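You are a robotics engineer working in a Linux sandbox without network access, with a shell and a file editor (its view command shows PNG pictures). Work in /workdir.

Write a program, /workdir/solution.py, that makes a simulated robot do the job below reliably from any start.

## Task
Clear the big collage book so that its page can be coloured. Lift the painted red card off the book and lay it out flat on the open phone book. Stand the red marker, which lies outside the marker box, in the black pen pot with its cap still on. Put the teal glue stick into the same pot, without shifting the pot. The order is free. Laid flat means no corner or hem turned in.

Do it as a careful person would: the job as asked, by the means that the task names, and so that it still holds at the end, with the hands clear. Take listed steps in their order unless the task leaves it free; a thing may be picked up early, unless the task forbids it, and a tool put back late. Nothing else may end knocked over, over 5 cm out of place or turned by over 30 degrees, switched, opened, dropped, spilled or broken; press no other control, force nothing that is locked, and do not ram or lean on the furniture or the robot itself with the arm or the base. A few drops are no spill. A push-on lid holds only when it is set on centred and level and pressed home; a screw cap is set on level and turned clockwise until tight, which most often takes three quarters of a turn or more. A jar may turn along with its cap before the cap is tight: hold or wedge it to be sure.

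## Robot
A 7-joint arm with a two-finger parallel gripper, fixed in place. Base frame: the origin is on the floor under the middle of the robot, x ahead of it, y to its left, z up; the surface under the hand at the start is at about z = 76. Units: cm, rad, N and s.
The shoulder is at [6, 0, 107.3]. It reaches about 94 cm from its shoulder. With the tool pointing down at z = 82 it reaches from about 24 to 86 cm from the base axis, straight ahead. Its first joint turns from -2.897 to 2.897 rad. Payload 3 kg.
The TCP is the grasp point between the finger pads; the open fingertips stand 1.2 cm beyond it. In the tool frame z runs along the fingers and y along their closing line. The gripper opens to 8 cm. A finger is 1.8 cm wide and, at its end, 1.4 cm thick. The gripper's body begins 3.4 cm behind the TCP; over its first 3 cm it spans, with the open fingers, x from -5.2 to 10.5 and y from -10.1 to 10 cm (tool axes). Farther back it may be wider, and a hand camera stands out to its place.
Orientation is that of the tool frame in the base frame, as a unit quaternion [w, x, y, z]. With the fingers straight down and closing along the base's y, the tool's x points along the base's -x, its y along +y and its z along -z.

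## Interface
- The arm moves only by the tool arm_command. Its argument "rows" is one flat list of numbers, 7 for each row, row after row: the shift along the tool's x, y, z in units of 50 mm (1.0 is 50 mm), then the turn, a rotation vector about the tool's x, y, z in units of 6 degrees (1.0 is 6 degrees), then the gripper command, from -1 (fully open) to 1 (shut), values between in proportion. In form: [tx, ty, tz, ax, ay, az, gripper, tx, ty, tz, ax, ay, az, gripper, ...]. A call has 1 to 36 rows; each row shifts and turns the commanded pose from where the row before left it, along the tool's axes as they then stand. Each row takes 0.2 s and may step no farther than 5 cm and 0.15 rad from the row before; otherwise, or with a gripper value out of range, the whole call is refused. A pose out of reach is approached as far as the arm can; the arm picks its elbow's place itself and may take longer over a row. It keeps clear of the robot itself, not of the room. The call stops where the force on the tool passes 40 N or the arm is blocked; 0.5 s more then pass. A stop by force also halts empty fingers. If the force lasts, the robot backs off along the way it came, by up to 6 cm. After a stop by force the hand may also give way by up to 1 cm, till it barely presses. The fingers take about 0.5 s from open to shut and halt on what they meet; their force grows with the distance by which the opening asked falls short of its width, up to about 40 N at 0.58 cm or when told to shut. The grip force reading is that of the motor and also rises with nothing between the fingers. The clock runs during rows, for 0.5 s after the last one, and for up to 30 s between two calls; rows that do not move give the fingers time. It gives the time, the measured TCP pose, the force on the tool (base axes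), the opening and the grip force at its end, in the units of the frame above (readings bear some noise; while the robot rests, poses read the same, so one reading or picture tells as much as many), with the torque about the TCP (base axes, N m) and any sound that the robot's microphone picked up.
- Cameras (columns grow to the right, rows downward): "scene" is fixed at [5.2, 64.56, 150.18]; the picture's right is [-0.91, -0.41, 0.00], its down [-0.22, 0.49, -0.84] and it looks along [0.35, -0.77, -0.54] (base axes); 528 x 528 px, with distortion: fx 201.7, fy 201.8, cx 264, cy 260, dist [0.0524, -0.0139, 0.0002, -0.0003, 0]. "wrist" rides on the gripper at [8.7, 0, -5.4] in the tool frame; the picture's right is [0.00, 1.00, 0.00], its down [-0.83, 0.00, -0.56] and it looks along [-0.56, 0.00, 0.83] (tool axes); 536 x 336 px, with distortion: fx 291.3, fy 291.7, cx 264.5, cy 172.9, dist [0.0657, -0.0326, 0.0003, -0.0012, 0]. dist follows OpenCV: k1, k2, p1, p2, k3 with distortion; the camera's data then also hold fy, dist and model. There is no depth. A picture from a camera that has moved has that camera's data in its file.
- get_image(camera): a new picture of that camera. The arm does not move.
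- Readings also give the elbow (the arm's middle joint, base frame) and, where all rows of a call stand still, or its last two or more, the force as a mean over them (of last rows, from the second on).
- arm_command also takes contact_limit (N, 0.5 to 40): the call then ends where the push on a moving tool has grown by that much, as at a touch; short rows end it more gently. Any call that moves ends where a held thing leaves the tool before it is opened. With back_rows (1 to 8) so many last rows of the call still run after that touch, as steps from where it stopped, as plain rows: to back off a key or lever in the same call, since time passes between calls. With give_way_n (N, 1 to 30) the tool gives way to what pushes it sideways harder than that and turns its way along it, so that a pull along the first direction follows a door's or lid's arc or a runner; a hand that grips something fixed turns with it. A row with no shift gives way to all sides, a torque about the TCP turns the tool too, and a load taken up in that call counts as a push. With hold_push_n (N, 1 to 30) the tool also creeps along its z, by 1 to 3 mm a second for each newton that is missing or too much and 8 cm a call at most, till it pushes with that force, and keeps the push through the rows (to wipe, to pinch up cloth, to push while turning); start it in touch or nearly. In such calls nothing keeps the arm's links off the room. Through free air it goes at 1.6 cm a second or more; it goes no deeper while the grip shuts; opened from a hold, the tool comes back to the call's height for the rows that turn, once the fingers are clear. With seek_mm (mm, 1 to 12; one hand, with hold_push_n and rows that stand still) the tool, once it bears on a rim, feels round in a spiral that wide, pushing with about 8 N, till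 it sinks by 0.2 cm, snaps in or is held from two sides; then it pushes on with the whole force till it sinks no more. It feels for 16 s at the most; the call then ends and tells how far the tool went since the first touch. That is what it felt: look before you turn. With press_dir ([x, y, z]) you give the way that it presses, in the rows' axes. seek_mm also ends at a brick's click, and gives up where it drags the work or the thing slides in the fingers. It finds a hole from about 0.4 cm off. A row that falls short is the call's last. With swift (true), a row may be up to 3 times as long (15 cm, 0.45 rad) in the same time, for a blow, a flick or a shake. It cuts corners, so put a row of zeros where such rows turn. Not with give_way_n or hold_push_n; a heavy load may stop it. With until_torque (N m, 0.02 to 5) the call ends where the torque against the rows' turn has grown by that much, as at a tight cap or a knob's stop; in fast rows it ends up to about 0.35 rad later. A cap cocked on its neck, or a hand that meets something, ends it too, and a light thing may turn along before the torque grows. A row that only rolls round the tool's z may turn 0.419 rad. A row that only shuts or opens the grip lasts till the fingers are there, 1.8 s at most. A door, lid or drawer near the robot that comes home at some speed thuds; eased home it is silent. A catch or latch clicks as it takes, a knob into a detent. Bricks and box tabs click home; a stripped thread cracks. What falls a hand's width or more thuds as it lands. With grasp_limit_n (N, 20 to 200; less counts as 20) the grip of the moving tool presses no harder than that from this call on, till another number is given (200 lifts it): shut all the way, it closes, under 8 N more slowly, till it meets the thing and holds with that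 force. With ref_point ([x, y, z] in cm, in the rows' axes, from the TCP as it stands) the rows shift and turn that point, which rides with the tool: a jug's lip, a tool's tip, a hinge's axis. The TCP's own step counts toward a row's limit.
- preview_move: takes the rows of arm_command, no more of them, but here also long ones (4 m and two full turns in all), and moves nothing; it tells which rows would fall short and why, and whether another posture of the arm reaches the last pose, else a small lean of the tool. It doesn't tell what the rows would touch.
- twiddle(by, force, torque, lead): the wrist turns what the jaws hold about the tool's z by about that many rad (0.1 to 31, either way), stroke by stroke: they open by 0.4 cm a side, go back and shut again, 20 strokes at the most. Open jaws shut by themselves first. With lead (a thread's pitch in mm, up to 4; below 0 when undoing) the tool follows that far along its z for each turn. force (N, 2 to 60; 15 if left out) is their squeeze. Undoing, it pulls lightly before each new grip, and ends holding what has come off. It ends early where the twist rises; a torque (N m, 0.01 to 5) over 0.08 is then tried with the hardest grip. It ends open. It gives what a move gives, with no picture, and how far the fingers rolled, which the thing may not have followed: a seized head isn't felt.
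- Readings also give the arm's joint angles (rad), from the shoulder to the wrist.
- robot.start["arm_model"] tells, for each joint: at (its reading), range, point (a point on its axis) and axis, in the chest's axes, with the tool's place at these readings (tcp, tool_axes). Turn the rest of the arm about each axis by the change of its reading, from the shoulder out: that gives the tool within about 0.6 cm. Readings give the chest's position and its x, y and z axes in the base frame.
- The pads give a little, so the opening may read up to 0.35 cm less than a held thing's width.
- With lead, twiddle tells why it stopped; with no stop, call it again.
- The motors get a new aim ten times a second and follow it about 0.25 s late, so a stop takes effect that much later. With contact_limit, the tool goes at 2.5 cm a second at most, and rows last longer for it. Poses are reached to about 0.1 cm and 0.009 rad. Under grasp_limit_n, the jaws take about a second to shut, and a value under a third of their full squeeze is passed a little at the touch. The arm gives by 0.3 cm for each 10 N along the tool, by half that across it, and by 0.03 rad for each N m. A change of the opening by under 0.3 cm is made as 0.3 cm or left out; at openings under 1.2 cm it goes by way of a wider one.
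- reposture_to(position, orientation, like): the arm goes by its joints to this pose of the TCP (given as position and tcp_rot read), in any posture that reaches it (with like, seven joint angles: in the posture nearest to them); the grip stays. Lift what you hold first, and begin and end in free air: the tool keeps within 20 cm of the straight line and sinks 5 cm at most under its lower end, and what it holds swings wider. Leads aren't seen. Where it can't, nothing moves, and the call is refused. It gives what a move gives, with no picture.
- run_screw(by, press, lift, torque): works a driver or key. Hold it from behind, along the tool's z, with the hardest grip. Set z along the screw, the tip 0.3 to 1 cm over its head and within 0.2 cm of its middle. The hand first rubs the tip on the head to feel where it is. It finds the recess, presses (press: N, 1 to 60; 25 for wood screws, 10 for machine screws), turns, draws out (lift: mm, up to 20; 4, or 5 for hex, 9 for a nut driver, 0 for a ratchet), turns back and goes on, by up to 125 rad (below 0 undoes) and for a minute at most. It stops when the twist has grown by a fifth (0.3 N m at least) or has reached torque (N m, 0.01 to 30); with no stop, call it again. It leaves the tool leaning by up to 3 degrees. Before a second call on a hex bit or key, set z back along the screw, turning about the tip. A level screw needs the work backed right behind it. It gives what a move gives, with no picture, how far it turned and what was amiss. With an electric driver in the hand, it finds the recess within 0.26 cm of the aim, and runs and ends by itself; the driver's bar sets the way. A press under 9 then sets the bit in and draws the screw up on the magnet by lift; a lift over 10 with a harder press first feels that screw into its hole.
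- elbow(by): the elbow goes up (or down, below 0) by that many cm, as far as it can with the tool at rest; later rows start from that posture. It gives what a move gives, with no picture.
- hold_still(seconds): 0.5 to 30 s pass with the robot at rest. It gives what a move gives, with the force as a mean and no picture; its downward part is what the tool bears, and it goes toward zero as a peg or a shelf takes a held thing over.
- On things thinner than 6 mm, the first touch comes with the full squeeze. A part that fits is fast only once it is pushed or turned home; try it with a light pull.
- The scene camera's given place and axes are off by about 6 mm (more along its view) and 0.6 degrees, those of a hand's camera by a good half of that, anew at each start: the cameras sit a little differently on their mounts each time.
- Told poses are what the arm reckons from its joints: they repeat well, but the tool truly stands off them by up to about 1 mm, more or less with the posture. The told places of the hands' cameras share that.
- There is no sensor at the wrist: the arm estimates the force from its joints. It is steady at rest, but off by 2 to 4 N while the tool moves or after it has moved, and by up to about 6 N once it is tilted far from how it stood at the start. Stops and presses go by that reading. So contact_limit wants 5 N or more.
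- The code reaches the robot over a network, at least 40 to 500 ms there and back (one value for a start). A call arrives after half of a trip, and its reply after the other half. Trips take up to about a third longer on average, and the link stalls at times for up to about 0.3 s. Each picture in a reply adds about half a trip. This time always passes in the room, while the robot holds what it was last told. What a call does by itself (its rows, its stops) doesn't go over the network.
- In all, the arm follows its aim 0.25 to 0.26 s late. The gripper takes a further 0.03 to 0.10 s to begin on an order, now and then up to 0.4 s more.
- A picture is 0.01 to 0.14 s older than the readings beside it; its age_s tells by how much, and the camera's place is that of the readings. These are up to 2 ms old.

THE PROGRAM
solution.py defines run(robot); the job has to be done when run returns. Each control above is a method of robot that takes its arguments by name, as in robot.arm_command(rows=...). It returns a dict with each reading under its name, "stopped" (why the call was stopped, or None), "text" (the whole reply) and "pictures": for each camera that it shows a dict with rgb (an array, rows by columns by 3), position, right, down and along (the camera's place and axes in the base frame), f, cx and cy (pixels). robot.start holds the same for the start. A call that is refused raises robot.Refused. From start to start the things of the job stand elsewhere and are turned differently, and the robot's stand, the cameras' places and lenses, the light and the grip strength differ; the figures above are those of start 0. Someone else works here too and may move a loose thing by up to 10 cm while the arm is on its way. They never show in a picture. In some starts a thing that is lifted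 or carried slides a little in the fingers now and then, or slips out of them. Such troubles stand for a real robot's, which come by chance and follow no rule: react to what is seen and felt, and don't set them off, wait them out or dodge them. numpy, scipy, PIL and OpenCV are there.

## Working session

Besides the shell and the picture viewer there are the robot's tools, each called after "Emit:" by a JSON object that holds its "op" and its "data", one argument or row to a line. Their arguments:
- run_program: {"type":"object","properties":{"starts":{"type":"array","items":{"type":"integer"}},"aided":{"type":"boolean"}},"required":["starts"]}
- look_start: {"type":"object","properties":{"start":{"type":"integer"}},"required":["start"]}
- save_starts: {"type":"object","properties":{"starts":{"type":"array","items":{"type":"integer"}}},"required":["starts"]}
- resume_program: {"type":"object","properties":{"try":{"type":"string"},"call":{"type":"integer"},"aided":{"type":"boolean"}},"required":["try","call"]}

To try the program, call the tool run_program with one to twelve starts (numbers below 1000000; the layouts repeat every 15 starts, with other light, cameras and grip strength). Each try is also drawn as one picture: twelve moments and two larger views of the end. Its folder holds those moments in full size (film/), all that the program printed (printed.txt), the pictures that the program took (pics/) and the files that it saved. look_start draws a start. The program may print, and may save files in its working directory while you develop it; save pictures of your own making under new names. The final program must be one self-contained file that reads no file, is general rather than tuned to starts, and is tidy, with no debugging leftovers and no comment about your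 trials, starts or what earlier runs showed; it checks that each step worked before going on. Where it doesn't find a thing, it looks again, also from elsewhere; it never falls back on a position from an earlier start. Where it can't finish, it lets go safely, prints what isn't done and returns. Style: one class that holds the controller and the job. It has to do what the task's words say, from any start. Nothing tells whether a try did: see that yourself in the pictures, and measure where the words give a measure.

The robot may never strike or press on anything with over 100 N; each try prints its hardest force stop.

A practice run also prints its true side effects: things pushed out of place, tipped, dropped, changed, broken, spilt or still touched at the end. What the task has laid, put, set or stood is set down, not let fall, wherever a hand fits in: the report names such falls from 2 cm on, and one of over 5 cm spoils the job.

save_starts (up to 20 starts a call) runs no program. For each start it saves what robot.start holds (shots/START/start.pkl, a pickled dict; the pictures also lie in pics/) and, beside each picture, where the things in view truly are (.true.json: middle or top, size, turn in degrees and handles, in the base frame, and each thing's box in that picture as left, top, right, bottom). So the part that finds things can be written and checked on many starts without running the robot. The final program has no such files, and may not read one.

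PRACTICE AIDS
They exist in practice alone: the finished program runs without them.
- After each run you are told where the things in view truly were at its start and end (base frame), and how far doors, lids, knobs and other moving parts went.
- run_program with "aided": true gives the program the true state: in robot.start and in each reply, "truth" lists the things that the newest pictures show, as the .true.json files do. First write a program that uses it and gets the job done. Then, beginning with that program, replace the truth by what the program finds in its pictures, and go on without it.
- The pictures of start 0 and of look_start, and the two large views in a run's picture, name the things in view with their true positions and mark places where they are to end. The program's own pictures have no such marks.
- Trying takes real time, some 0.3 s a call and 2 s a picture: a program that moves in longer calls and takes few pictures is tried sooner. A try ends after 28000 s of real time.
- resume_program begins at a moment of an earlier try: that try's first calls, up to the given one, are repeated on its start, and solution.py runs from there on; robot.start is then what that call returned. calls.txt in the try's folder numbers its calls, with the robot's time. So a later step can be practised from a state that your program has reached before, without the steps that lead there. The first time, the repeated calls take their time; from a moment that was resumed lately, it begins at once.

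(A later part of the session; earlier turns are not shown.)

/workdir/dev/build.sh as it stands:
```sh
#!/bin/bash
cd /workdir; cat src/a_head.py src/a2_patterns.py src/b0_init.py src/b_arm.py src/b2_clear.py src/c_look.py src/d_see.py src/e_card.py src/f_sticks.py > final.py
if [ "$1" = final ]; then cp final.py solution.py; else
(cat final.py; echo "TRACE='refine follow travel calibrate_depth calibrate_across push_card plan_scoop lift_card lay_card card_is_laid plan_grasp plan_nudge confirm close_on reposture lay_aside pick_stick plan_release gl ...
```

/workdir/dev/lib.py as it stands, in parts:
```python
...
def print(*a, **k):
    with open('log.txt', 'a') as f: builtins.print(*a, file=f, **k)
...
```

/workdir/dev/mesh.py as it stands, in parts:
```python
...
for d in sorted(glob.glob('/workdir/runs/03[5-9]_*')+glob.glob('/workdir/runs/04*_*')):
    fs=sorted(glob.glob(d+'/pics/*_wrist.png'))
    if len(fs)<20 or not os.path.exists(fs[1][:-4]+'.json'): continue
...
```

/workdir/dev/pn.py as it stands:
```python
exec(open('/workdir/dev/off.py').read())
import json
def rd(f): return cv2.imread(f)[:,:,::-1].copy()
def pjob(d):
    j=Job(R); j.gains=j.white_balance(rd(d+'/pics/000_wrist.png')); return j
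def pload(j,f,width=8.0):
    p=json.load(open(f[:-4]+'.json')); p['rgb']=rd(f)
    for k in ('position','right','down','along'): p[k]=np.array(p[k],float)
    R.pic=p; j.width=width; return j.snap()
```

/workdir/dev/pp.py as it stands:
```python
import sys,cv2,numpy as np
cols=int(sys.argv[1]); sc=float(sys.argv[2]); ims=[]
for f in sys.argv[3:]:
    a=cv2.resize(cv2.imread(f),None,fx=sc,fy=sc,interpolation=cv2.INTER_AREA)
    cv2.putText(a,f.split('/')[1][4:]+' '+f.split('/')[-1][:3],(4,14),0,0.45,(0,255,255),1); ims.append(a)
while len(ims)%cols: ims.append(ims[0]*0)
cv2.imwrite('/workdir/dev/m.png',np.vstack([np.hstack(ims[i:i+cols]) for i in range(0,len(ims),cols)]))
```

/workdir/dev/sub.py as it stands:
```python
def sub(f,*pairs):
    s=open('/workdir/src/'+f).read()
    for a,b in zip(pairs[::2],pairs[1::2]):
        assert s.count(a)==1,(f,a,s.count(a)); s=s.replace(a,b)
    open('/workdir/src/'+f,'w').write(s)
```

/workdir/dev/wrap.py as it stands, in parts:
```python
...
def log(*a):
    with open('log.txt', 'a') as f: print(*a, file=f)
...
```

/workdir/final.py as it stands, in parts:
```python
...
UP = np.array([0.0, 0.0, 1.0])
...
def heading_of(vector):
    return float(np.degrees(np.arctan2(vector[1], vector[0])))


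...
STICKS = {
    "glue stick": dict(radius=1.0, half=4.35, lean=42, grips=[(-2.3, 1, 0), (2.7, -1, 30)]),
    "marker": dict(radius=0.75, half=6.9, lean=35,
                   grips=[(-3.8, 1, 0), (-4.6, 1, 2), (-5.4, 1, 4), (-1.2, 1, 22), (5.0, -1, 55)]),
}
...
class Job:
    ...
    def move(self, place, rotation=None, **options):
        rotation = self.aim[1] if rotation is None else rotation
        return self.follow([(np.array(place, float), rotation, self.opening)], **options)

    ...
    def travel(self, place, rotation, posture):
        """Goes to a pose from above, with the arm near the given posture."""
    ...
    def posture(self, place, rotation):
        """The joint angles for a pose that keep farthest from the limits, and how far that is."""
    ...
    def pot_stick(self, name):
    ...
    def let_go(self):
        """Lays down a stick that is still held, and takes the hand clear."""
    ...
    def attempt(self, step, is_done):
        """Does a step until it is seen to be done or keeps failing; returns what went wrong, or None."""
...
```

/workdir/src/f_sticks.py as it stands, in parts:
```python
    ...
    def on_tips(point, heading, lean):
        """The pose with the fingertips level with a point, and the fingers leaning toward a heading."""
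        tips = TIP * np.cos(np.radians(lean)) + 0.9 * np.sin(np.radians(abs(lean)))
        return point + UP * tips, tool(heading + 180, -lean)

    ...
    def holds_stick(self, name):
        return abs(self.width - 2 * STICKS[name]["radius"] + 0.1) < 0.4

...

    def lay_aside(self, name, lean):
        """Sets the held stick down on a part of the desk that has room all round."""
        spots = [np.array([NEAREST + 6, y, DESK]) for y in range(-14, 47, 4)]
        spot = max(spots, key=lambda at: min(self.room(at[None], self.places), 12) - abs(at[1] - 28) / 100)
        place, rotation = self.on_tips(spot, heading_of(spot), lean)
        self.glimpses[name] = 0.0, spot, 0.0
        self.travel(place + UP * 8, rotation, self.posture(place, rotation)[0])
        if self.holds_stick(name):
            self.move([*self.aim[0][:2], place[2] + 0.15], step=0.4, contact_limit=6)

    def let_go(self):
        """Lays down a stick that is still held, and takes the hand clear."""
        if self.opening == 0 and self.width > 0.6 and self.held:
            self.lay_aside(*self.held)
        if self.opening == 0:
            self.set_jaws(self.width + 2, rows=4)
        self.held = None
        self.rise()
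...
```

View /workdir/dev/m.png

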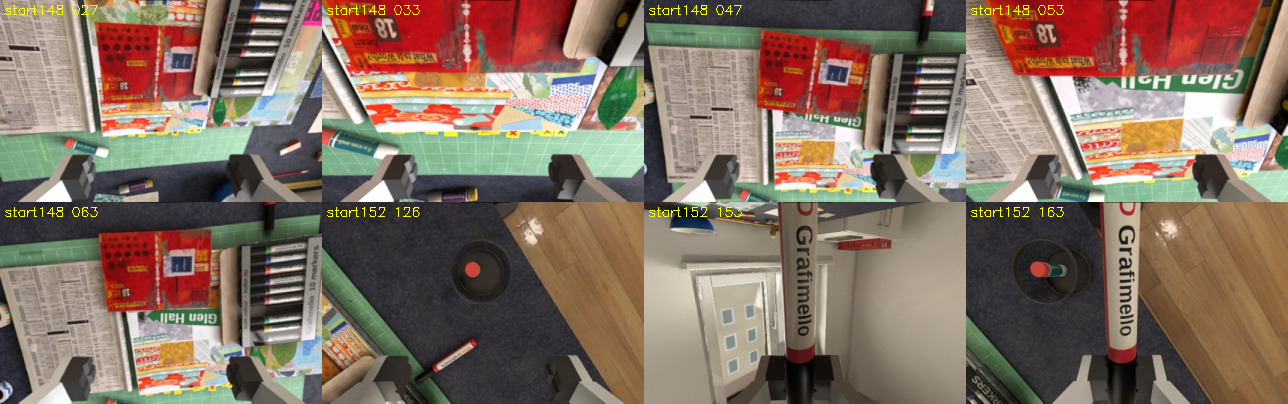

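Emit:
{"op": "run_program", "data": {
  "starts": [155,156,157,158,159,160,161,162]
}}

```text
start 155: the program ran to its end; ended at 281 s after 138 calls; force stops 0; side effects: none; picture: runs/045_start155/film.png
truly, at the start (base frame, cm): painted red card middle [65.0, 38.2, 78.2], its own corners [[57.8, 48.1, 78.1], [58.0, 28.1, 78.1], [72.2, 28.3, 78.1], [72.0, 48.3, 78.1]], 100% lying open; open phone book top [65.1, 14.6, 77.0], turned -90.0 degrees; red marker middle [41.9, 55.0, 76.9], turned -87.0 degrees; pot top [36.9, 39.6, 76.4], turned -145.0 degrees; teal glue stick middle [83.6, 23.8, 77.3], turned 153.0 degrees; pen pot middle [36.9, 39.6, 80.9], turned -145.0 degrees
truly, at the end (base frame, cm): painted red card middle [65.2, 14.5, 77.1], its own corners [[74.6, 22.3, 77.0], [54.6, 20.7, 77.0], [55.8, 6.6, 77.0], [75.7, 8.2, 77.0]], 100% lying open; open phone book top [65.1, 14.6, 77.0], turned -90.0 degrees; red marker middle [36.2, 41.4, 82.9], turned -142.0 degrees; pot top [36.9, 39.6, 76.4], turned -145.0 degrees; teal glue stick middle [37.4, 39.1, 80.9], turned 110.0 degrees; pen pot middle [36.9, 39.6, 80.9], turned -145.0 degrees; top page of the phone book middle [65.1, 14.6, 77.0], its own corners [[51.4, 24.1, 77.0], [51.1, 5.4, 77.0], [78.8, 5.1, 77.0], [79.1, 23.7, 77.0]], 100% lying open; old phone book middle [65.5, 15.5, 77.0], turned -90.0 degrees; torn snippet of cream paper middle [66.9, 7.6, 77.0], its own corners [[66.2, 8.4, 77.0], [66.0, 7.3, 77.0], [67.6, 6.9, 77.0], [67.9, 8.0, 77.0]], 100% lying open; striped paper tape middle [59.5, 2.3, 76.7], turned -90.0 degrees; quilt page of the glue book middle [65.6, 38.7, 78.1], turned to -0.0 degrees (shut 0.0, open 180.0); second page of the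 glue book middle [65.6, 38.7, 78.0], turned to -0.0 degrees (shut 0.0, open 180.0); third page of the glue book middle [65.6, 38.7, 77.9], turned to -0.0 degrees (shut 0.0, open 180.0); green cutting mat middle [69.8, 35.0, 76.1], turned -90.0 degrees; big glue book middle [66.2, 38.7, 77.1], turned -90.0 degrees; cap of the red marker middle [36.2, 41.4, 88.0], turned -142.0 degrees
truly, parts that move: quilt page of the glue book turns from 0 (shut) to 180 (open) degrees: -0 at the start, -0 to -0 on the way, -0 at the end; second page of the glue book turns from 0 (shut) to 180 (open) degrees: -0 at the start, -0 to -0 on the way, -0 at the end; third page of the glue book turns from 0 (shut) to 180 (open) degrees: -0 at the start, -0 to -0 on the way, -0 at the end; tuck flap of the marker box turns from 0 (shut) to 90 (open) degrees: 94 at the start, 94 to 94 on the way, 94 at the end; lid of the marker box turns from 0 (shut) to 180 (open) degrees: 74 at the start, 74 to 74.1 on the way, 74.1 at the end; knob of the teal glue stick turns from 0 (shut) to 720 (open) degrees: 180 at the start, 180 to 180 on the way, 180 at the end; knob of the plum glue stick turns from 0 (shut) to 720 (open) degrees: 180 at the start, 180 to 180 on the way, 180 at the end

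start 156: the program ran to its end; ended at 317 s after 167 calls; force stops 0; side effects: none; picture: runs/045_start156/film.png
truly, at the start (base frame, cm): painted red card middle [65.0, 38.2, 78.2], its own corners [[57.8, 48.1, 78.1], [58.0, 28.1, 78.1], [72.2, 28.3, 78.1], [72.0, 48.3, 78.1]], 100% lying open; open phone book top [65.1, 14.6, 77.0], turned -90.0 degrees; red marker middle [41.9, 55.0, 76.9], turned -87.0 degrees; pot top [35.4, 17.7, 76.4], turned 119.0 degrees; teal glue stick middle [83.6, 23.8, 77.3], turned 153.0 degrees; pen pot middle [35.4, 17.7, 80.9], turned 119.0 degrees; cap of the green marker middle [52.6, 50.9, 79.0], turned -179.0 degrees; cap of the blue marker middle [54.4, 51.0, 79.0], turned 0.0 degrees; cap of the orange marker middle [56.2, 51.0, 79.0], turned 1.0 degrees; cap of the red marker middle [47.0, 55.0, 77.1], turned -87.0 degrees; cap of the purple marker middle [58.2, 51.0, 79.0], turned -179.0 degrees; tuck flap of the marker box middle [61.0, 46.2, 78.8], turned to 94.0 degrees (shut 0.0, open 90.0); green marker middle [52.5, 56.0, 78.9], turned -179.0 degrees; cap of the brown marker middle [60.0, 51.1, 79.0], turned 0.0 degrees; lid of the marker box middle [61.0, 47.9, 78.4], turned to 74.0 degrees (shut 0.0, open 180.0); blue marker middle [54.3, 56.1, 79.0], turned 0.0 degrees
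truly, at the end (base frame, cm): painted red card middle [65.0, 14.5, 77.1], its own corners [[75.0, 21.5, 77.0], [55.0, 21.6, 77.0], [54.9, 7.4, 77.0], [74.9, 7.3, 77.0]], 100% lying open; open phone book top [65.1, 14.6, 77.0], turned -90.0 degrees; red marker middle [34.8, 19.6, 82.9], turned -142.0 degrees; pot top [35.4, 17.7, 76.4], turned 119.0 degrees; teal glue stick middle [35.8, 17.2, 80.9], turned 85.0 degrees; pen pot middle [35.4, 17.7, 80.9], turned 119.0 degrees; top page of the phone book middle [65.1, 14.6, 77.0], its own corners [[51.4, 24.1, 77.0], [51.1, 5.4, 77.0], [78.8, 5.1, 77.0], [79.1, 23.7, 77.0]], 100% lying open; old phone book middle [65.5, 15.5, 77.0], turned -90.0 degrees; torn snippet of cream paper middle [66.9, 7.6, 77.0], its own corners [[66.2, 8.4, 77.0], [66.0, 7.3, 77.0], [67.6, 6.9, 77.0], [67.9, 8.0, 77.0]], 100% lying open; cap of the red marker middle [34.8, 19.6, 88.0], turned -142.0 degrees; quilt page of the glue book middle [65.6, 38.7, 78.1], turned to -0.0 degrees (shut 0.0, open 180.0); second page of the glue book middle [65.6, 38.7, 78.0], turned to -0.0 degrees (shut 0.0, open 180.0); third page of the glue book middle [65.6, 38.7, 77.9], turned to -0.0 degrees (shut 0.0, open 180.0); striped paper tape middle [59.5, 2.3, 76.7], turned -90.0 degrees; green cutting mat middle [69.8, 35.0, 76.1], turned -90.0 degrees; big glue book middle [66.3, 38.7, 77.1], turned -90.0 degrees
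truly, parts that move: tuck flap of the marker box turns from 0 (shut) to 90 (open) degrees: 94 at the start, 94 to 94 on the way, 94 at the end; lid of the marker box turns from 0 (shut) to 180 (open) degrees: 74 at the start, 74 to 74.1 on the way, 74.1 at the end; quilt page of the glue book turns from 0 (shut) to 180 (open) degrees: -0 at the start, -0 to -0 on the way, -0 at the end; second page of the glue book turns from 0 (shut) to 180 (open) degrees: -0 at the start, -0 to -0 on the way, -0 at the end; third page of the glue book turns from 0 (shut) to 180 (open) degrees: -0 at the start, -0 to -0 on the way, -0 at the end; knob of the teal glue stick turns from 0 (shut) to 720 (open) degrees: 180 at the start, 180 to 180 on the way, 180 at the end; front half of the glue book turns from 180 (shut) to 0 (open) degrees: -0 at the start, -0 to -0 on the way, -0 at the end; knob of the plum glue stick turns from 0 (shut) to 720 (open) degrees: 180 at the start, 180 to 180 on the way, 180 at the end

start 157: the program ran to its end; ended at 283 s after 137 calls; force stops 0; side effects: none; picture: runs/045_start157/film.png
truly, at the start (base frame, cm): painted red card middle [65.0, 38.2, 78.2], its own corners [[57.9, 48.1, 78.1], [58.0, 28.1, 78.1], [72.2, 28.3, 78.1], [72.0, 48.2, 78.1]], 100% lying open; open phone book top [65.1, 14.6, 77.0], turned -90.0 degrees; red marker middle [42.0, 55.0, 76.9], turned -87.0 degrees; pot top [38.2, 45.7, 76.4], turned 68.0 degrees; teal glue stick middle [83.6, 23.8, 77.3], turned 153.0 degrees; pen pot middle [38.2, 45.7, 80.9], turned 68.0 degrees; cap of the green marker middle [52.6, 50.9, 79.0], turned -179.0 degrees
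truly, at the end (base frame, cm): painted red card middle [64.9, 14.5, 77.1], its own corners [[74.9, 21.6, 77.0], [54.9, 21.5, 77.0], [55.0, 7.3, 77.0], [74.9, 7.4, 77.0]], 100% lying open; open phone book top [65.1, 14.6, 77.0], turned -90.0 degrees; red marker middle [39.9, 46.3, 82.9], turned 126.0 degrees; teal glue stick middle [38.1, 45.4, 80.9], turned 108.0 degrees; pen pot middle [38.2, 45.7, 80.9], turned 68.0 degrees; top page of the phone book middle [65.1, 14.6, 77.0], its own corners [[51.4, 24.0, 77.0], [51.1, 5.4, 77.0], [78.8, 5.1, 77.0], [79.1, 23.7, 77.0]], 100% lying open; old phone book middle [65.5, 15.5, 77.0], turned -90.0 degrees; torn snippet of cream paper middle [66.9, 7.6, 77.0], its own corners [[66.2, 8.4, 77.0], [66.0, 7.3, 77.0], [67.6, 6.9, 77.0], [67.9, 8.0, 77.0]], 100% lying open; quilt page of the glue book middle [65.6, 38.6, 78.1], turned to -0.0 degrees (shut 0.0, open 180.0); second page of the glue book middle [65.6, 38.6, 78.0], turned to -0.0 degrees (shut 0.0, open 180.0); striped paper tape middle [59.5, 2.3, 76.7], turned -90.0 degrees; third page of the glue book middle [65.6, 38.6, 77.9], turned to -0.0 degrees (shut 0.0, open 180.0); green cutting mat middle [69.8, 35.0, 76.1], turned -90.0 degrees; big glue book middle [66.2, 38.7, 77.1], turned -90.0 degrees; tuck flap of the marker box middle [60.9, 46.2, 78.8], turned to 94.0 degrees (shut 0.0, open 90.0); cap of the red marker middle [39.9, 46.3, 88.0], turned 126.0 degrees
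truly, parts that move: quilt page of the glue book turns from 0 (shut) to 180 (open) degrees: -0 at the start, -0 to -0 on the way, -0 at the end; second page of the glue book turns from 0 (shut) to 180 (open) degrees: -0 at the start, -0 to -0 on the way, -0 at the end; third page of the glue book turns from 0 (shut) to 180 (open) degrees: -0 at the start, -0 to -0 on the way, -0 at the end; tuck flap of the marker box turns from 0 (shut) to 90 (open) degrees: 94 at the start, 94 to 94 on the way, 94 at the end; lid of the marker box turns from 0 (shut) to 180 (open) degrees: 74 at the start, 74 to 74.1 on the way, 74.1 at the end; knob of the teal glue stick turns from 0 (shut) to 720 (open) degrees: 180 at the start, 179.9 to 180 on the way, 179.9 at the end; knob of the plum glue stick turns from 0 (shut) to 720 (open) degrees: 180 at the start, 180 to 180 on the way, 180 at the end

start 158: the program ran to its end; ended at 304 s after 139 calls; force stops 0; side effects: none; picture: runs/045_start158/film.png
truly, at the start (base frame, cm): painted red card middle [65.0, 38.2, 78.2], its own corners [[57.8, 48.1, 78.1], [58.0, 28.1, 78.1], [72.2, 28.3, 78.1], [72.0, 48.3, 78.1]], 100% lying open; open phone book top [65.1, 14.6, 77.0], turned -90.0 degrees; red marker middle [41.9, 55.0, 76.9], turned -87.0 degrees; pot top [41.1, 17.2, 76.4], turned -61.0 degrees; teal glue stick middle [83.6, 23.8, 77.3], turned 153.0 degrees; pen pot middle [41.1, 17.2, 80.9], turned -61.0 degrees; striped paper tape middle [59.5, 2.3, 76.7], turned -90.0 degrees; torn snippet of cream paper middle [66.9, 7.6, 77.0], its own corners [[66.2, 8.4, 77.0], [66.0, 7.3, 77.0], [67.6, 6.9, 77.0], [67.9, 8.0, 77.0]], 100% lying open; top page of the phone book middle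 [65.1, 14.6, 77.0], its own corners [[51.4, 24.1, 77.0], [51.1, 5.4, 77.0], [78.8, 5.1, 77.0], [79.1, 23.7, 77.0]], 100% lying open; old phone book middle [65.5, 15.5, 77.0], turned -90.0 degrees
truly, at the end (base frame, cm): painted red card middle [64.8, 13.9, 77.1], its own corners [[74.9, 20.9, 77.0], [54.9, 21.1, 77.0], [54.7, 7.0, 77.0], [74.7, 6.8, 77.0]], 100% lying open; open phone book top [65.1, 14.6, 77.0], turned -90.0 degrees; red marker middle [42.6, 18.3, 82.9], turned 143.0 degrees; pot top [41.1, 17.2, 76.4], turned -61.0 degrees; teal glue stick middle [41.0, 16.9, 80.9], turned 77.0 degrees; pen pot middle [41.1, 17.2, 80.9], turned -61.0 degrees; cap of the red marker middle [42.6, 18.3, 88.0], turned 143.0 degrees; top page of the phone book middle [65.1, 14.6, 77.0], its own corners [[51.4, 24.1, 77.0], [51.1, 5.4, 77.0], [78.8, 5.1, 77.0], [79.1, 23.7, 77.0]], 100% lying open; old phone book middle [65.5, 15.5, 77.0], turned -90.0 degrees; knob of the teal glue stick middle [41.0, 16.9, 84.6], turned to 179.7 degrees (shut 0.0, open 720.0); striped paper tape middle [59.5, 2.3, 76.7], turned -90.0 degrees; quilt page of the glue book middle [65.6, 38.7, 78.1], turned to -0.0 degrees (shut 0.0, open 180.0); second page of the glue book middle [65.6, 38.7, 78.0], turned to -0.0 degrees (shut 0.0, open 180.0); third page of the glue book middle [65.6, 38.7, 77.9], turned to -0.0 degrees (shut 0.0, open 180.0); green cutting mat middle [69.8, 35.0, 76.1], turned -90.0 degrees; big glue book middle [66.2, 38.7, 77.1], turned -90.0 degrees
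truly, parts that move: quilt page of the glue book turns from 0 (shut) to 180 (open) degrees: -0 at the start, -0 to -0 on the way, -0 at the end; second page of the glue book turns from 0 (shut) to 180 (open) degrees: -0 at the start, -0 to -0 on the way, -0 at the end; third page of the glue book turns from 0 (shut) to 180 (open) degrees: -0 at the start, -0 to -0 on the way, -0 at the end; tuck flap of the marker box turns from 0 (shut) to 90 (open) degrees: 94 at the start, 94 to 94 on the way, 94 at the end; lid of the marker box turns from 0 (shut) to 180 (open) degrees: 74 at the start, 74 to 74.1 on the way, 74.1 at the end; knob of the teal glue stick turns from 0 (shut) to 720 (open) degrees: 180 at the start, 179.7 to 180 on the way, 179.7 at the end; knob of the plum glue stick turns from 0 (shut) to 720 (open) degrees: 180 at the start, 180 to 180 on the way, 180 at the end

start 159: the program ran to its end; ended at 259 s after 139 calls; force stops 0; side effects: none; picture: runs/045_start159/film.png
truly, at the start (base frame, cm): painted red card middle [65.0, 38.2, 78.2], its own corners [[57.9, 48.1, 78.1], [58.0, 28.1, 78.1], [72.2, 28.3, 78.1], [72.0, 48.2, 78.1]], 100% lying open; open phone book top [65.1, 14.6, 77.0], turned -90.0 degrees; red marker middle [42.0, 55.0, 76.9], turned -87.0 degrees; teal glue stick middle [83.6, 23.8, 77.3], turned 153.0 degrees; pen pot middle [41.1, 26.5, 80.9], turned -83.0 degrees; striped paper tape middle [59.5, 2.3, 76.7], turned -90.0 degrees; torn snippet of cream paper middle [66.9, 7.6, 77.0], its own corners [[66.2, 8.4, 77.0], [66.0, 7.3, 77.0], [67.6, 6.9, 77.0], [67.9, 8.0, 77.0]], 100% lying open; top page of the phone book middle [65.1, 14.6, 77.0], its own corners [[51.4, 24.0,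 77.0], [51.1, 5.4, 77.0], [78.8, 5.1, 77.0], [79.1, 23.7, 77.0]], 100% lying open; old phone book middle [65.5, 15.5, 77.0], turned -90.0 degrees
truly, at the end (base frame, cm): painted red card middle [64.7, 14.3, 77.1], its own corners [[75.2, 20.5, 77.0], [55.3, 22.2, 77.0], [54.1, 8.0, 77.0], [74.0, 6.4, 77.0]], 100% lying open; open phone book top [65.1, 14.6, 77.0], turned -90.0 degrees; red marker middle [40.6, 27.7, 82.9], turned -156.0 degrees; pot top [41.1, 26.5, 76.4], turned -83.0 degrees; teal glue stick middle [41.2, 25.9, 80.9], turned 93.0 degrees; pen pot middle [41.1, 26.5, 80.9], turned -83.0 degrees; cap of the red marker middle [40.6, 27.7, 88.0], turned -156.0 degrees; top page of the phone book middle [65.1, 14.6, 77.0], its own corners [[51.4, 24.0, 77.0], [51.1, 5.4, 77.0], [78.8, 5.1, 77.0], [79.1, 23.7, 77.0]], 100% lying open; old phone book middle [65.5, 15.5, 77.0], turned -90.0 degrees; knob of the teal glue stick middle [41.2, 25.9, 84.6], turned to 180.0 degrees (shut 0.0, open 720.0); striped paper tape middle [59.5, 2.3, 76.7], turned -90.0 degrees; quilt page of the glue book middle [65.6, 38.6, 78.1], turned to -0.0 degrees (shut 0.0, open 180.0); second page of the glue book middle [65.6, 38.6, 78.0], turned to -0.0 degrees (shut 0.0, open 180.0); third page of the glue book middle [65.6, 38.6, 77.9], turned to -0.0 degrees (shut 0.0, open 180.0); green cutting mat middle [69.8, 35.0, 76.1], turned -90.0 degrees; big glue book middle [66.3, 38.7, 77.1], turned -90.0 degrees
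truly, parts that move: quilt page of the glue book turns from 0 (shut) to 180 (open) degrees: -0 at the start, -0 to -0 on the way, -0 at the end; second page of the glue book turns from 0 (shut) to 180 (open) degrees: -0 at the start, -0 to -0 on the way, -0 at the end; third page of the glue book turns from 0 (shut) to 180 (open) degrees: -0 at the start, -0 to -0 on the way, -0 at the end; tuck flap of the marker box turns from 0 (shut) to 90 (open) degrees: 94 at the start, 94 to 94 on the way, 94 at the end; lid of the marker box turns from 0 (shut) to 180 (open) degrees: 74 at the start, 74 to 74.1 on the way, 74.1 at the end; knob of the teal glue stick turns from 0 (shut) to 720 (open) degrees: 180 at the start, 180 to 180 on the way, 180 at the end; knob of the plum glue stick turns from 0 (shut) to 720 (open) degrees: 180 at the start, 180 to 180 on the way, 180 at the end

start 160: the program ran to its end; ended at 321 s after 141 calls; force stops 0; side effects: none; picture: runs/045_start160/film.png
truly, at the start (base frame, cm): painted red card middle [65.0, 38.2, 78.2], its own corners [[57.9, 48.1, 78.1], [58.0, 28.1, 78.1], [72.2, 28.3, 78.1], [72.0, 48.2, 78.1]], 100% lying open; open phone book top [65.1, 14.6, 77.0], turned -90.0 degrees; red marker middle [42.0, 55.0, 76.9], turned -87.0 degrees; pot top [35.3, 18.2, 76.4], turned 5.0 degrees; teal glue stick middle [83.6, 23.8, 77.3], turned 153.0 degrees; pen pot middle [35.3, 18.2, 80.9], turned 5.0 degrees; striped paper tape middle [59.5, 2.3, 76.7], turned -90.0 degrees; torn snippet of cream paper middle [66.9, 7.6, 77.0], its own corners [[66.2, 8.4, 77.0], [66.0, 7.3, 77.0], [67.6, 6.9, 77.0], [67.9, 8.0, 77.0]], 100% lying open
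truly, at the end (base frame, cm): painted red card middle [65.0, 14.0, 77.1], its own corners [[75.0, 21.1, 77.0], [55.0, 21.1, 77.0], [55.0, 6.9, 77.0], [75.0, 7.0, 77.0]], 100% lying open; open phone book top [65.1, 14.6, 77.0], turned -90.0 degrees; red marker middle [36.9, 17.4, 82.9], turned 85.0 degrees; pot top [35.3, 18.2, 76.4], turned 5.0 degrees; teal glue stick middle [35.2, 18.4, 80.9], turned 123.0 degrees; pen pot middle [35.3, 18.2, 80.9], turned 5.0 degrees; top page of the phone book middle [65.1, 14.6, 77.0], its own corners [[51.4, 24.0, 77.0], [51.1, 5.4, 77.0], [78.8, 5.1, 77.0], [79.1, 23.7, 77.0]], 100% lying open; old phone book middle [65.5, 15.5, 77.0], turned -90.0 degrees; cap of the red marker middle [36.9, 17.4, 88.0], turned 85.0 degrees; striped paper tape middle [59.5, 2.3, 76.7], turned -90.0 degrees; quilt page of the glue book middle [65.6, 38.6, 78.1], turned to -0.0 degrees (shut 0.0, open 180.0); second page of the glue book middle [65.6, 38.6, 78.0], turned to -0.0 degrees (shut 0.0, open 180.0); third page of the glue book middle [65.6, 38.6, 77.9], turned to -0.0 degrees (shut 0.0, open 180.0); knob of the teal glue stick middle [35.2, 18.4, 84.6], turned to 180.0 degrees (shut 0.0, open 720.0); green cutting mat middle [69.8, 35.0, 76.1], turned -90.0 degrees; big glue book middle [66.3, 38.7, 77.1], turned -90.0 degrees
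truly, parts that move: quilt page of the glue book turns from 0 (shut) to 180 (open) degrees: -0 at the start, -0 to -0 on the way, -0 at the end; second page of the glue book turns from 0 (shut) to 180 (open) degrees: -0 at the start, -0 to -0 on the way, -0 at the end; third page of the glue book turns from 0 (shut) to 180 (open) degrees: -0 at the start, -0 to -0 on the way, -0 at the end; tuck flap of the marker box turns from 0 (shut) to 90 (open) degrees: 94 at the start, 94 to 94 on the way, 94 at the end; lid of the marker box turns from 0 (shut) to 180 (open) degrees: 74 at the start, 74 to 74.1 on the way, 74.1 at the end; knob of the teal glue stick turns from 0 (shut) to 720 (open) degrees: 180 at the start, 180 to 180 on the way, 180 at the end; knob of the plum glue stick turns from 0 (shut) to 720 (open) degrees: 180 at the start, 180 to 180 on the way, 180 at the end

start 161: the program ran to its end; ended at 837 s after 316 calls; force stops 0; side effects: none; picture: runs/045_start161/film.png
truly, at the start (base frame, cm): painted red card middle [65.0, 38.2, 78.2], its own corners [[57.8, 48.1, 78.1], [58.0, 28.1, 78.1], [72.2, 28.3, 78.1], [72.0, 48.3, 78.1]], 100% lying open; open phone book top [65.1, 14.6, 77.0], turned -90.0 degrees; red marker middle [41.9, 55.0, 76.9], turned -87.0 degrees; teal glue stick middle [83.6, 23.8, 77.3], turned 153.0 degrees; pen pot middle [39.7, 47.5, 80.9], turned -80.0 degrees; cap of the green marker middle [52.6, 50.9, 79.0], turned -179.0 degrees; cap of the blue marker middle [54.4, 51.0, 79.0], turned 0.0 degrees; cap of the red marker middle [47.0, 55.0, 77.1], turned -87.0 degrees; cap of the orange marker middle [56.2, 51.0, 79.0], turned 1.0 degrees
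truly, at the end (base frame, cm): 
truly, parts that move: quilt page of the glue book turns from 0 (shut) to 180 (open) degrees: -0 at the start, -0 to -0 on the way, -0 at the end; second page of the glue book turns from 0 (shut) to 180 (open) degrees: -0 at the start, -0 to -0 on the way, -0 at the end; third page of the glue book turns from 0 (shut) to 180 (open) degrees: -0 at the start, -0 to -0 on the way, -0 at the end; tuck flap of the marker box turns from 0 (shut) to 90 (open) degrees: 94 at the start, 94 to 94 on the way, 94 at the end; lid of the marker box turns from 0 (shut) to 180 (open) degrees: 74 at the start, 74 to 74.1 on the way, 74.1 at the end; knob of the teal glue stick turns from 0 (shut) to 720 (open) degrees: 180 at the start, 180 to 180 on the way, 180 at the end; knob of the plum glue stick turns from 0 (shut) to 720 (open) degrees: 180 at the start, 180 to 180 on the way, 180 at the end
Not done: the glue stick is not in the pot; the glue stick is nowhere to be seen.

start 162: the program ran to its end; ended at 255 s after 137 calls; force stops 0; side effects: none; picture: runs/045_start162/film.png
truly, at the start (base frame, cm): painted red card middle [70.0, 33.2, 78.2], its own corners [[62.9, 43.1, 78.1], [63.0, 23.1, 78.1], [77.2, 23.3, 78.1], [77.0, 43.2, 78.1]], 100% lying open; open phone book top [70.1, 9.6, 77.0], turned -90.0 degrees; red marker middle [47.0, 50.0, 76.9], turned -87.0 degrees; pot top [45.8, 15.8, 76.4], turned 27.0 degrees; teal glue stick middle [88.6, 18.8, 77.3], turned 153.0 degrees; pen pot middle [45.8, 15.8, 80.9], turned 27.0 degrees; striped paper tape middle [64.5, -2.7, 76.7], turned -90.0 degrees
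truly, at the end (base frame, cm): painted red card middle [70.2, 9.0, 77.1], its own corners [[80.3, 16.0, 77.0], [60.3, 16.1, 77.0], [60.2, 2.0, 77.0], [80.2, 1.8, 77.0]], 100% lying open; open phone book top [70.1, 9.6, 77.0], turned -90.0 degrees; red marker middle [47.3, 16.8, 82.9], turned 143.0 degrees; pot top [45.8, 15.8, 76.4], turned 27.0 degrees; teal glue stick middle [45.7, 14.6, 80.9], turned 81.0 degrees; pen pot middle [45.8, 15.8, 80.9], turned 27.0 degrees; cap of the red marker middle [47.3, 16.8, 88.0], turned 143.0 degrees; knob of the teal glue stick middle [45.7, 14.6, 84.6], turned to 180.1 degrees (shut 0.0, open 720.0); top page of the phone book middle [70.1, 9.5, 77.0], its own corners [[56.4, 19.0, 77.0], [56.1, 0.4, 77.0], [83.8, 0.0, 77.0], [84.1, 18.7, 77.0]], 100% lying open; old phone book middle [70.5, 10.5, 77.0], turned -90.0 degrees; striped paper tape middle [64.5, -2.7, 76.7], turned -90.0 degrees; cap of the teal glue stick middle [45.7, 14.6, 77.6], turned 81.0 degrees; quilt page of the glue book middle [70.7, 33.7, 78.1], turned to -0.0 degrees (shut 0.0, open 180.0); second page of the glue book middle [70.7, 33.7, 78.0], turned to -0.0 degrees (shut 0.0, open 180.0); third page of the glue book middle [70.7, 33.7, 77.9], turned to -0.0 degrees (shut 0.0, open 180.0); green cutting mat middle [74.8, 30.0, 76.1], turned -90.0 degrees
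truly, parts that move: tuck flap of the marker box turns from 0 (shut) to 90 (open) degrees: 94 at the start, 94 to 94 on the way, 94 at the end; quilt page of the glue book turns from 0 (shut) to 180 (open) degrees: -0 at the start, -0 to -0 on the way, -0 at the end; second page of the glue book turns from 0 (shut) to 180 (open) degrees: -0 at the start, -0 to -0 on the way, -0 at the end; third page of the glue book turns from 0 (shut) to 180 (open) degrees: -0 at the start, -0 to -0 on the way, -0 at the end; lid of the marker box turns from 0 (shut) to 180 (open) degrees: 74 at the start, 74 to 74.1 on the way, 74.1 at the end; knob of the teal glue stick turns from 0 (shut) to 720 (open) degrees: 180 at the start, 180 to 180.1 on the way, 180.1 at the end; knob of the plum glue stick turns from 0 (shut) to 720 (open) degrees: 180 at the start, 180 to 180 on the way, 180 at the end
```

```bash
cd /workdir; ls runs/045_start161/pics | grep wrist.png | sed 's/_wrist.png//' | tr '\n' ' '; python dev/pp.py 5 0.5 $(ls runs/045_start161/pics/*wrist.png | tail -n +16 | head -25)
```

```text
000 003 006 009 012 015 017 020 022 025 031 046 051 054 060 081 083 086 092 099 103 120 122 124 126 128 131 133 137 141 144 146 149 151 154 157 161 165 167 170 172 174 177 182 184 187 189 191 194 196 199 204 206 208 210 212 216 220 222 224 227 229 231 233 236 239 243 246 248 250 252 255 259 262 264 266 268 271 274 277 281 283 286 288 290 293 297 299 302 304 306 308 311 315 319 321 323 325 327 332 339 343 346 349 359 361 363 
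```

View /workdir/dev/m.png

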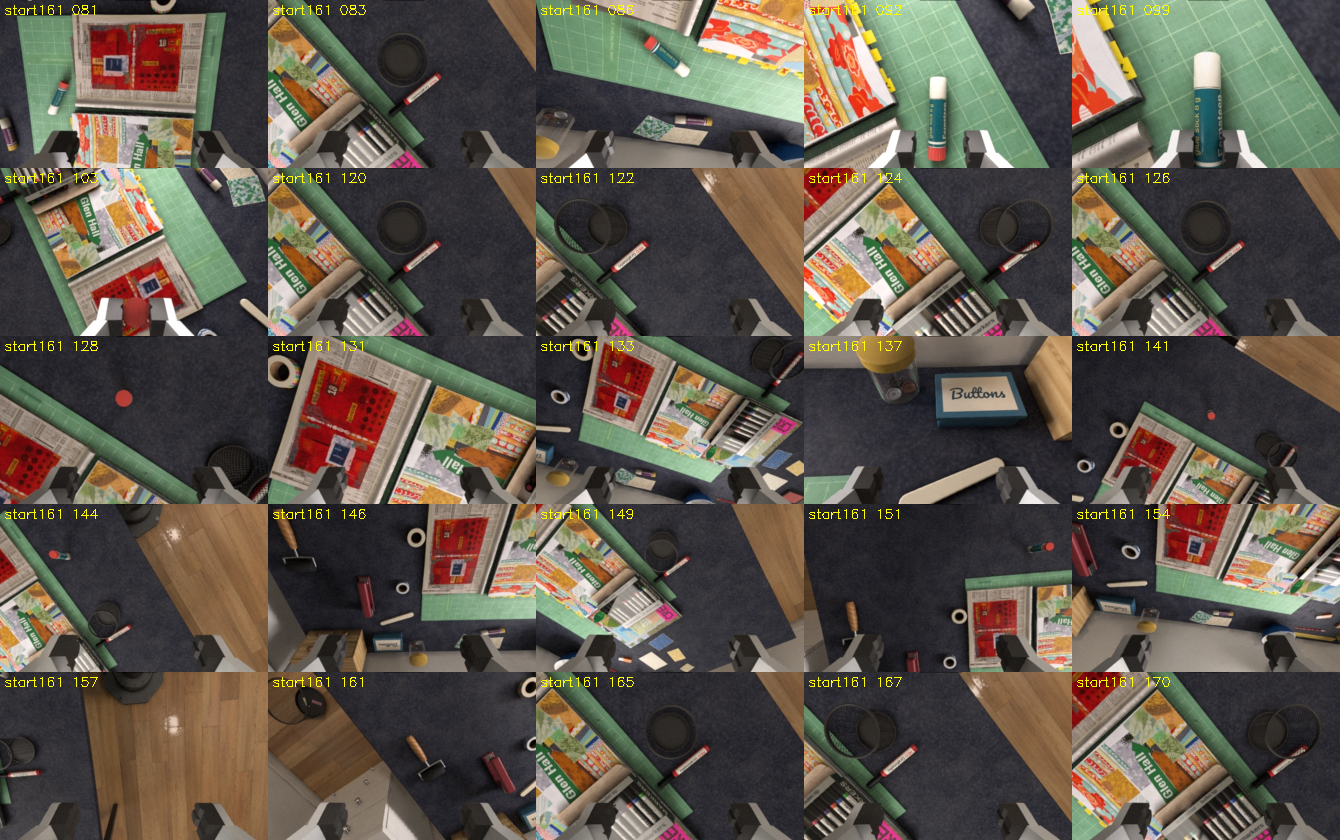

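```bash
cd /workdir && python - <<'E'
exec(open('/workdir/dev/sub.py').read())
sub('f_sticks.py','''        """Sets the held stick down on a part of the desk that has room all round."""
''','''        """Lays the held stick down on a part of the desk that has room all round."""
''','''    def lay_aside(self, name, lean):''','''    def lay_aside(self, name, held_lean):''',
'''        place, rotation = self.on_tips(spot, heading_of(spot), lean)
        self.glimpses[name] = 0.0, spot, 0.0
        self.travel(place + UP * 8, rotation, self.posture(place, rotation)[0])
        if self.holds_stick(name):
            self.move([*self.aim[0][:2], place[2] + 0.15], step=0.4, contact_limit=6)
''','''        self.glimpses[name] = 0.0, spot, 0.0
        half = STICKS[name]["half"]
        for lean in (held_lean, -22 if held_lean >= 0 else 42):
            place, rotation = self.on_tips(spot, heading_of(spot), lean)
            self.travel(place + UP * 2 * half, rotation, self.posture(place, rotation)[0])
            if not self.holds_stick(name):
                return
            self.move([*self.aim[0][:2], place[2] + 0.15], step=0.4, contact_limit=6)
            # A stick that meets the desk sooner has swung down: at this lean it would be left on its end.
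            if self.position[2] < place[2] + 0.8 * half:
                return
''')
E
sed -n 76,100p runs/045_start161/calls.txt | tr '\n' ';'; echo; cat dev/wrap.py; cat dev/e19.py; cat dev/lg.sh
```

```text
76 178.6 s arm_command;77 179.1 s get_image;78 181.3 s arm_command;79 183.5 s arm_command;80 185.2 s arm_command;81 185.7 s get_image;82 189.1 s arm_command;83 192.8 s reposture_to;84 198.6 s arm_command;85 206.8 s arm_command;86 211.0 s arm_command;87 213.2 s arm_command;88 215.3 s arm_command;89 216.9 s arm_command;90 220.8 s reposture_to;91 222.2 s arm_command;92 222.7 s get_image;93 224.8 s arm_command;94 225.2 s get_image;95 227.8 s arm_command;96 228.3 s get_image;97 230.3 s arm_command;98 230.7 s get_image;99 233.2 s arm_command;100 233.6 s get_image;


# ---- development wrapper
import pickle, traceback
np.set_printoptions(precision=2, suppress=True, linewidth=200)
def log(*a):
    with open('log.txt', 'a') as f: print(*a, file=f)
class Link:
    def __init__(s, r): s.r = r; s.start = r.start; s.Refused = r.Refused; s.t = 0; s.calls = 0; s.n = 0; s.T = {}; s.seen(r.start)
    def seen(s, o):
        for t in o.get('truth') or []:
            n = t['name']; c = t.get('centre')
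            if n in ('red marker', 'teal glue stick', 'pen pot', 'painted red card', 'old phone book', 'big glue book', 'green cutting mat') and n in s.T and np.linalg.norm(np.subtract(c, s.T[n]['centre'])) > 0.15:
                j = s.job; log('      TRUE', n, c, t.get('yaw', ''), t.get('tilt', ''), t.get('own_corners', ''), 'in tool', j.rotation.T @ (c - j.position) if j.opening == 0 else '')
            s.T[n] = t
    def __getattr__(s, k):
        def f(**a):
            s.calls += 1; o = getattr(s.r, k)(**a); s.t = o.get('time_s', s.t)
            if o.get('stopped'): log('   stop', s.calls, k, o['position'], o['force'], o['stopped'][:70])
            if 'sound' in o or 'heard' in o.get('text', ''): log('   SOUND', s.calls, o.get('sound'))
            if k == 'get_image':
                s.seen(o); j = s.job; pickle.dump((o['pictures'][a['camera']], j.position, j.rotation, dict(s.T), j.width), open(f'p{s.n:02d}.pkl', 'wb')); s.n += 1
            return o
        return f
def brief(x):
    if isinstance(x, (tuple, list)): return '(' + ' '.join(brief(v) for v in x[:8]) + ')'
    if isinstance(x, np.ndarray): return str(x) if x.ndim == 1 else 'M'
    if isinstance(x, dict): return 'pic'
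    return f'{x:.2f}' if isinstance(x, float) else str(x)[:40]
def traced(name):
    fn = getattr(Job, name)
    def g(self, *a, **k):
        try: r = fn(self, *a, **k)
        except Exception as e: log(f'{self.robot.t:.0f}s c{self.robot.calls}', name, brief(a), 'RAISED', repr(e)); raise
        if name == 'refine' and not k and self.surveying: return r
        if name in ('follow', 'travel', 'reposture') and r: return r
        extra = self.camera_error if name.startswith('calibrate') else (self.position, self.width) if name in ('follow', 'travel', 'lift_card', 'pick_stick') else ''
        log(f'{self.robot.t:.0f}s c{self.robot.calls} p{self.robot.n - 1}', name, '' if name == 'follow' else brief(a), '->', brief(r[-1] if name == 'plan_scoop' else r), brief(extra)); return r
    setattr(Job, name, g)
Job.surveying = False
_survey, _spot = Job.survey, Job.spot
def survey(self, *a):
    self.surveying = True; _survey(self, *a); self.surveying = False; log(f'{self.robot.t:.0f}s p{self.robot.n - 1} survey', a, {k: round(v[0], 2) for k, v in self.glimpses.items()})
def spot(self, name, *a):
    was = self.surveying; self.surveying = True; r = _spot(self, name, *a); self.surveying = was
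    if not was: log(f'{self.robot.t:.0f}s c{self.robot.calls} p{self.robot.n - 1} spot', name, brief(r))
    return r
Job.survey, Job.spot = survey, spot
for _n in TRACE:
    if hasattr(Job, _n): traced(_n)
def run(robot):
    link = Link(robot); job = Job(link); link.job = job
    DEV(job)
# sticks only; the first doubt of each stick is forced, and the glue stick is let go low once
def DEV(j):
    j.prepare(); j.find('collage book'); j.find_phone_book(); j.find('card')
    real=Job.refine; n={}
    def ref(self,name,*a,**k):
        r=real(self,name,*a,**k)
        return (0.1,*r[1:]) if k and name=='marker' else r
    Job.refine=ref
    t=j.is_seen(lambda:j.pick_stick('glue stick')); log('RESULT first pick',bool(t)); 
    if t:
        p=np.array([*j.places['collage book'][0][:2],0])+[31,-17,0]; j.held=None
        q,r=j.on_tips(np.array([*p[:2],DESK+1.5]),63,42); j.travel(q+UP*7,r,j.posture(q,r)[0]); j.move(q,contact_limit=8)
        j.glimpses['glue stick']=0,j.position,0
    j.let_go()
    log('RESULT',j.attempt(lambda:j.pot_stick('glue stick'),j.glue_is_in),j.attempt(lambda:j.pot_stick('marker'),j.marker_is_in))
#!/bin/bash
# brief log
for d in "$@"; do echo "== $d"; grep -v -E "survey|follow  -> False|spot (pot|phone|collage)|^      TRUE (teal|red)" $d/log.txt | sed -e 's/  */ /g' -e 's/stopped in row.*//' -e 's/ M \[.*\])/)/' -e 's/(\(card\|marker\|glue stick\) pic [^)]*)/\1/' -e 's/\[\[.*\]\]//' | cut -c1-130; done
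```

```bash
cd /workdir && G=$(python -c "
exec(open('/workdir/dev/pn.py').read())
print(pjob('/workdir/runs/045_start161').gains.tolist())") && cat > dev/e20.py <<E
# resumed with the glue stick hanging in the fingers
def DEV(j):
    j.gains=np.float32($G); j.opening=0; j.held=('glue stick',42)
    j.places={'pot':(np.array([39.7,47.5,76.4]),0.0),'marker':(np.array([41.9,55.0,76.9]),180.0),
              'collage book':(np.array([51.0,38.7,78.15]),0.0),'phone book':(np.array([65.1,15.5,77.0]),-90.0)}
    j.let_go()
    log('RESULT',j.attempt(lambda:j.pot_stick('glue stick'),j.glue_is_in))
E
dev/build.sh e20.py; awk 'length>110' final.py | wc -l
```

```text
0
```

Emit:
{"op": "resume_program", "data": {
  "try": "045_start161",
  "call": 81,
  "aided": true
}}

```text
start 161: the program ran to its end; ended at 308 s after 51 calls; force stops 0; side effects: none; picture: runs/046_start161/film.png
truly, at the start (base frame, cm): painted red card middle [65.0, 38.2, 78.2], its own corners [[57.8, 48.1, 78.1], [58.0, 28.1, 78.1], [72.2, 28.3, 78.1], [72.0, 48.3, 78.1]], 100% lying open; open phone book top [65.1, 14.6, 77.0], turned -90.0 degrees; red marker middle [41.9, 55.0, 76.9], turned -87.0 degrees; teal glue stick middle [83.6, 23.8, 77.3], turned 153.0 degrees; pen pot middle [39.7, 47.5, 80.9], turned -80.0 degrees; cap of the green marker middle [52.6, 50.9, 79.0], turned -179.0 degrees; cap of the blue marker middle [54.4, 51.0, 79.0], turned 0.0 degrees; cap of the red marker middle [47.0, 55.0, 77.1], turned -87.0 degrees; cap of the orange marker middle [56.2, 51.0, 79.0], turned 1.0 degrees
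truly, at the end (base frame, cm): painted red card middle [65.2, 14.2, 77.1], its own corners [[75.2, 21.3, 77.0], [55.2, 21.3, 77.0], [55.2, 7.1, 77.0], [75.2, 7.1, 77.0]], 100% lying open; red marker middle [41.9, 55.0, 76.9], turned -87.0 degrees; teal glue stick middle [39.2, 48.1, 80.8], turned -73.0 degrees; pen pot middle [39.7, 47.5, 80.9], turned -80.0 degrees; knob of the teal glue stick middle [38.2, 49.5, 84.1], turned to 180.0 degrees (shut 0.0, open 720.0); cap of the green marker middle [52.5, 50.9, 79.0], turned -179.0 degrees; cap of the teal glue stick middle [40.0, 46.8, 77.9], turned -73.0 degrees; green marker middle [52.5, 56.1, 78.9], turned -179.0 degrees; cap of the red marker middle [47.0, 55.0, 77.1], turned -87.0 degrees; cap of the blue marker middle [54.4, 51.0, 79.0], turned 0.0 degrees; blue marker middle [54.4, 56.1, 79.0], turned 0.0 degrees; cap of the orange marker middle [56.1, 51.0, 79.0], turned 1.0 degrees; orange marker middle [56.0, 56.1, 78.9], turned 1.0 degrees; cap of the purple marker middle [58.2, 51.0, 79.0], turned -179.0 degrees; purple marker middle [58.1, 56.1, 78.9], turned -179.0 degrees; brown marker middle [60.0, 56.2, 79.0], turned 0.0 degrees
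truly, parts that move: quilt page of the glue book turns from 0 (shut) to 180 (open) degrees: -0 at the start, -0 to -0 on the way, -0 at the end; second page of the glue book turns from 0 (shut) to 180 (open) degrees: -0 at the start, -0 to -0 on the way, -0 at the end; third page of the glue book turns from 0 (shut) to 180 (open) degrees: -0 at the start, -0 to -0 on the way, -0 at the end; tuck flap of the marker box turns from 0 (shut) to 90 (open) degrees: 94 at the start, 94 to 94 on the way, 94 at the end; lid of the marker box turns from 0 (shut) to 180 (open) degrees: 74 at the start, 74 to 74.1 on the way, 74.1 at the end; knob of the teal glue stick turns from 0 (shut) to 720 (open) degrees: 180 at the start, 180 to 180.1 on the way, 180 at the end; knob of the plum glue stick turns from 0 (shut) to 720 (open) degrees: 180 at the start, 180 to 180 on the way, 180 at the end
```

```bash
cd /workdir && sed -e 's/  */ /g' runs/046_start161/log.txt | cut -c1-170 | head -40; python dev/pp.py 4 0.5 $(ls runs/046_start161/pics/*wrist.png | tail -12)
```

```text
0s c1 p-1 reposture ([ 39. 22. 106.] M [-0.14 0.38 0.62 2.67 -2.93 0.59 -0.37]) -> False 
192s c4 p-1 reposture ([ 39. 22. 106.] M [-0.14 0.38 0.62 2.67 -2.93 0.59 -0.37]) -> False 
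198s c5 p-1 follow -> False ([ 39.8 21.84 105.98] 1.72)
198s c5 p-1 travel ([39. 22. 86.22] M [-0.14 0.38 0.62 2.67 -2.93 0.59 -0.37]) -> False ([ 39.8 21.84 105.98] 1.72)
 stop 7 arm_command [40.12, 21.88, 85.94] [0.7, 0.7, 0.2] stopped in row 16: the force on the tool changed by as much as was ask
210s c7 p-1 follow -> False ([40.12 21.88 85.94] 1.68)
 stop 11 arm_command [39.16, 22.18, 77.95] [-0.8, -1.3, 2.3] stopped in row 22: the force on the tool changed by as much as was ask
228s c11 p-1 follow -> False ([39.16 22.18 77.95] 1.68)
228s c11 p-1 lay_aside (glue stick 42) -> None 
 TRUE teal glue stick [34.7, 19.6, 77.0] 119.0 90 in tool 
241s c17 p0 spot pot (0.82 [39.65 47.65 76.4 ] 0.00)
244s c19 p1 spot glue stick (0.85 [34.53 19.68 77.15] 207.50)
246s c21 p2 spot glue stick (0.87 [34.6 19.7 77.15] 208.00)
246s c21 p2 plan_grasp (glue stick) -> ((-2.30 1 42 0) 4.20 [ 0.62 0.49 -0.04 2.26 0.08 1.12 0.02]) 
255s c26 p3 refine (glue stick pic [34.6 19.7 77.15] 208.00) -> (0.86 [34.64 19.69 77.15] 209.00) 
255s c26 p3 confirm (glue stick) -> True 
 stop 29 arm_command [36.68, 20.87, 77.52] [-0.1, -0.3, 0.6] stopped in row 14: the force on the tool changed by as much as was ask
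263s c29 p3 follow -> False ([36.68 20.87 77.52] 4.20)
266s c31 p3 close_on (glue stick (-2.30 1 42 0) 4.20 [ 0.62 0.49 -0.04 2.26 0.08 1.12 0.02]) -> True 
272s c35 p4 pick_stick (glue stick) -> (pic [ 4.65 -0. 4.88] [0.74 0. 0.67]) ([ 36.61 20.76 106.04] 1.84)
 TRUE teal glue stick [34.5, 19.6, 105.2] 134.0 93 in tool [1.23 0. 2.23]
272s c36 p5 in_hand (glue stick pic pic [ 4.65 -0. 4.88] [0.74 0. 0.67]) -> ([4.27 0. 5.27] [0.69 0. 0.72]) 
272s c36 p5 plan_release (glue stick [4.27 0. 5.27] [0.69 0. 0.72] None ()) -> (120 [39.59 47.76 85.72] M [ 0.85 0.41 0.06 2.15 0.82 0.56 -1.89]) 
 TRUE teal glue stick [39.6, 47.6, 95.0] -71.0 161 in tool [1.19 0.04 2.16]
279s c39 p6 in_hand (glue stick pic pic [ 4.65 -0. 4.88] [0.74 0. 0.67]) -> ([4.25 0. 5.46] [0.69 0. 0.72]) 
 TRUE teal glue stick [39.6, 47.5, 83.2] -71.0 161 in tool [1.23 0.07 2.2 ]
289s c42 p7 behind_mesh (glue stick pic [4.27 0. 5.27] [0.69 0. 0.72]) -> True 
289s c42 p7 enter_pot (glue stick (pic [ 4.65 -0. 4.88] [0.74 0. 0.67]) None ()) -> True 
 TRUE teal glue stick [39.2, 48.1, 80.8] -73.0 152 in tool 
307s c51 p8 spot pot (0.73 [39.6 47.65 76.4 ] 0.00)
307s c51 p8 glue_is_in () -> True 
RESULT None
```

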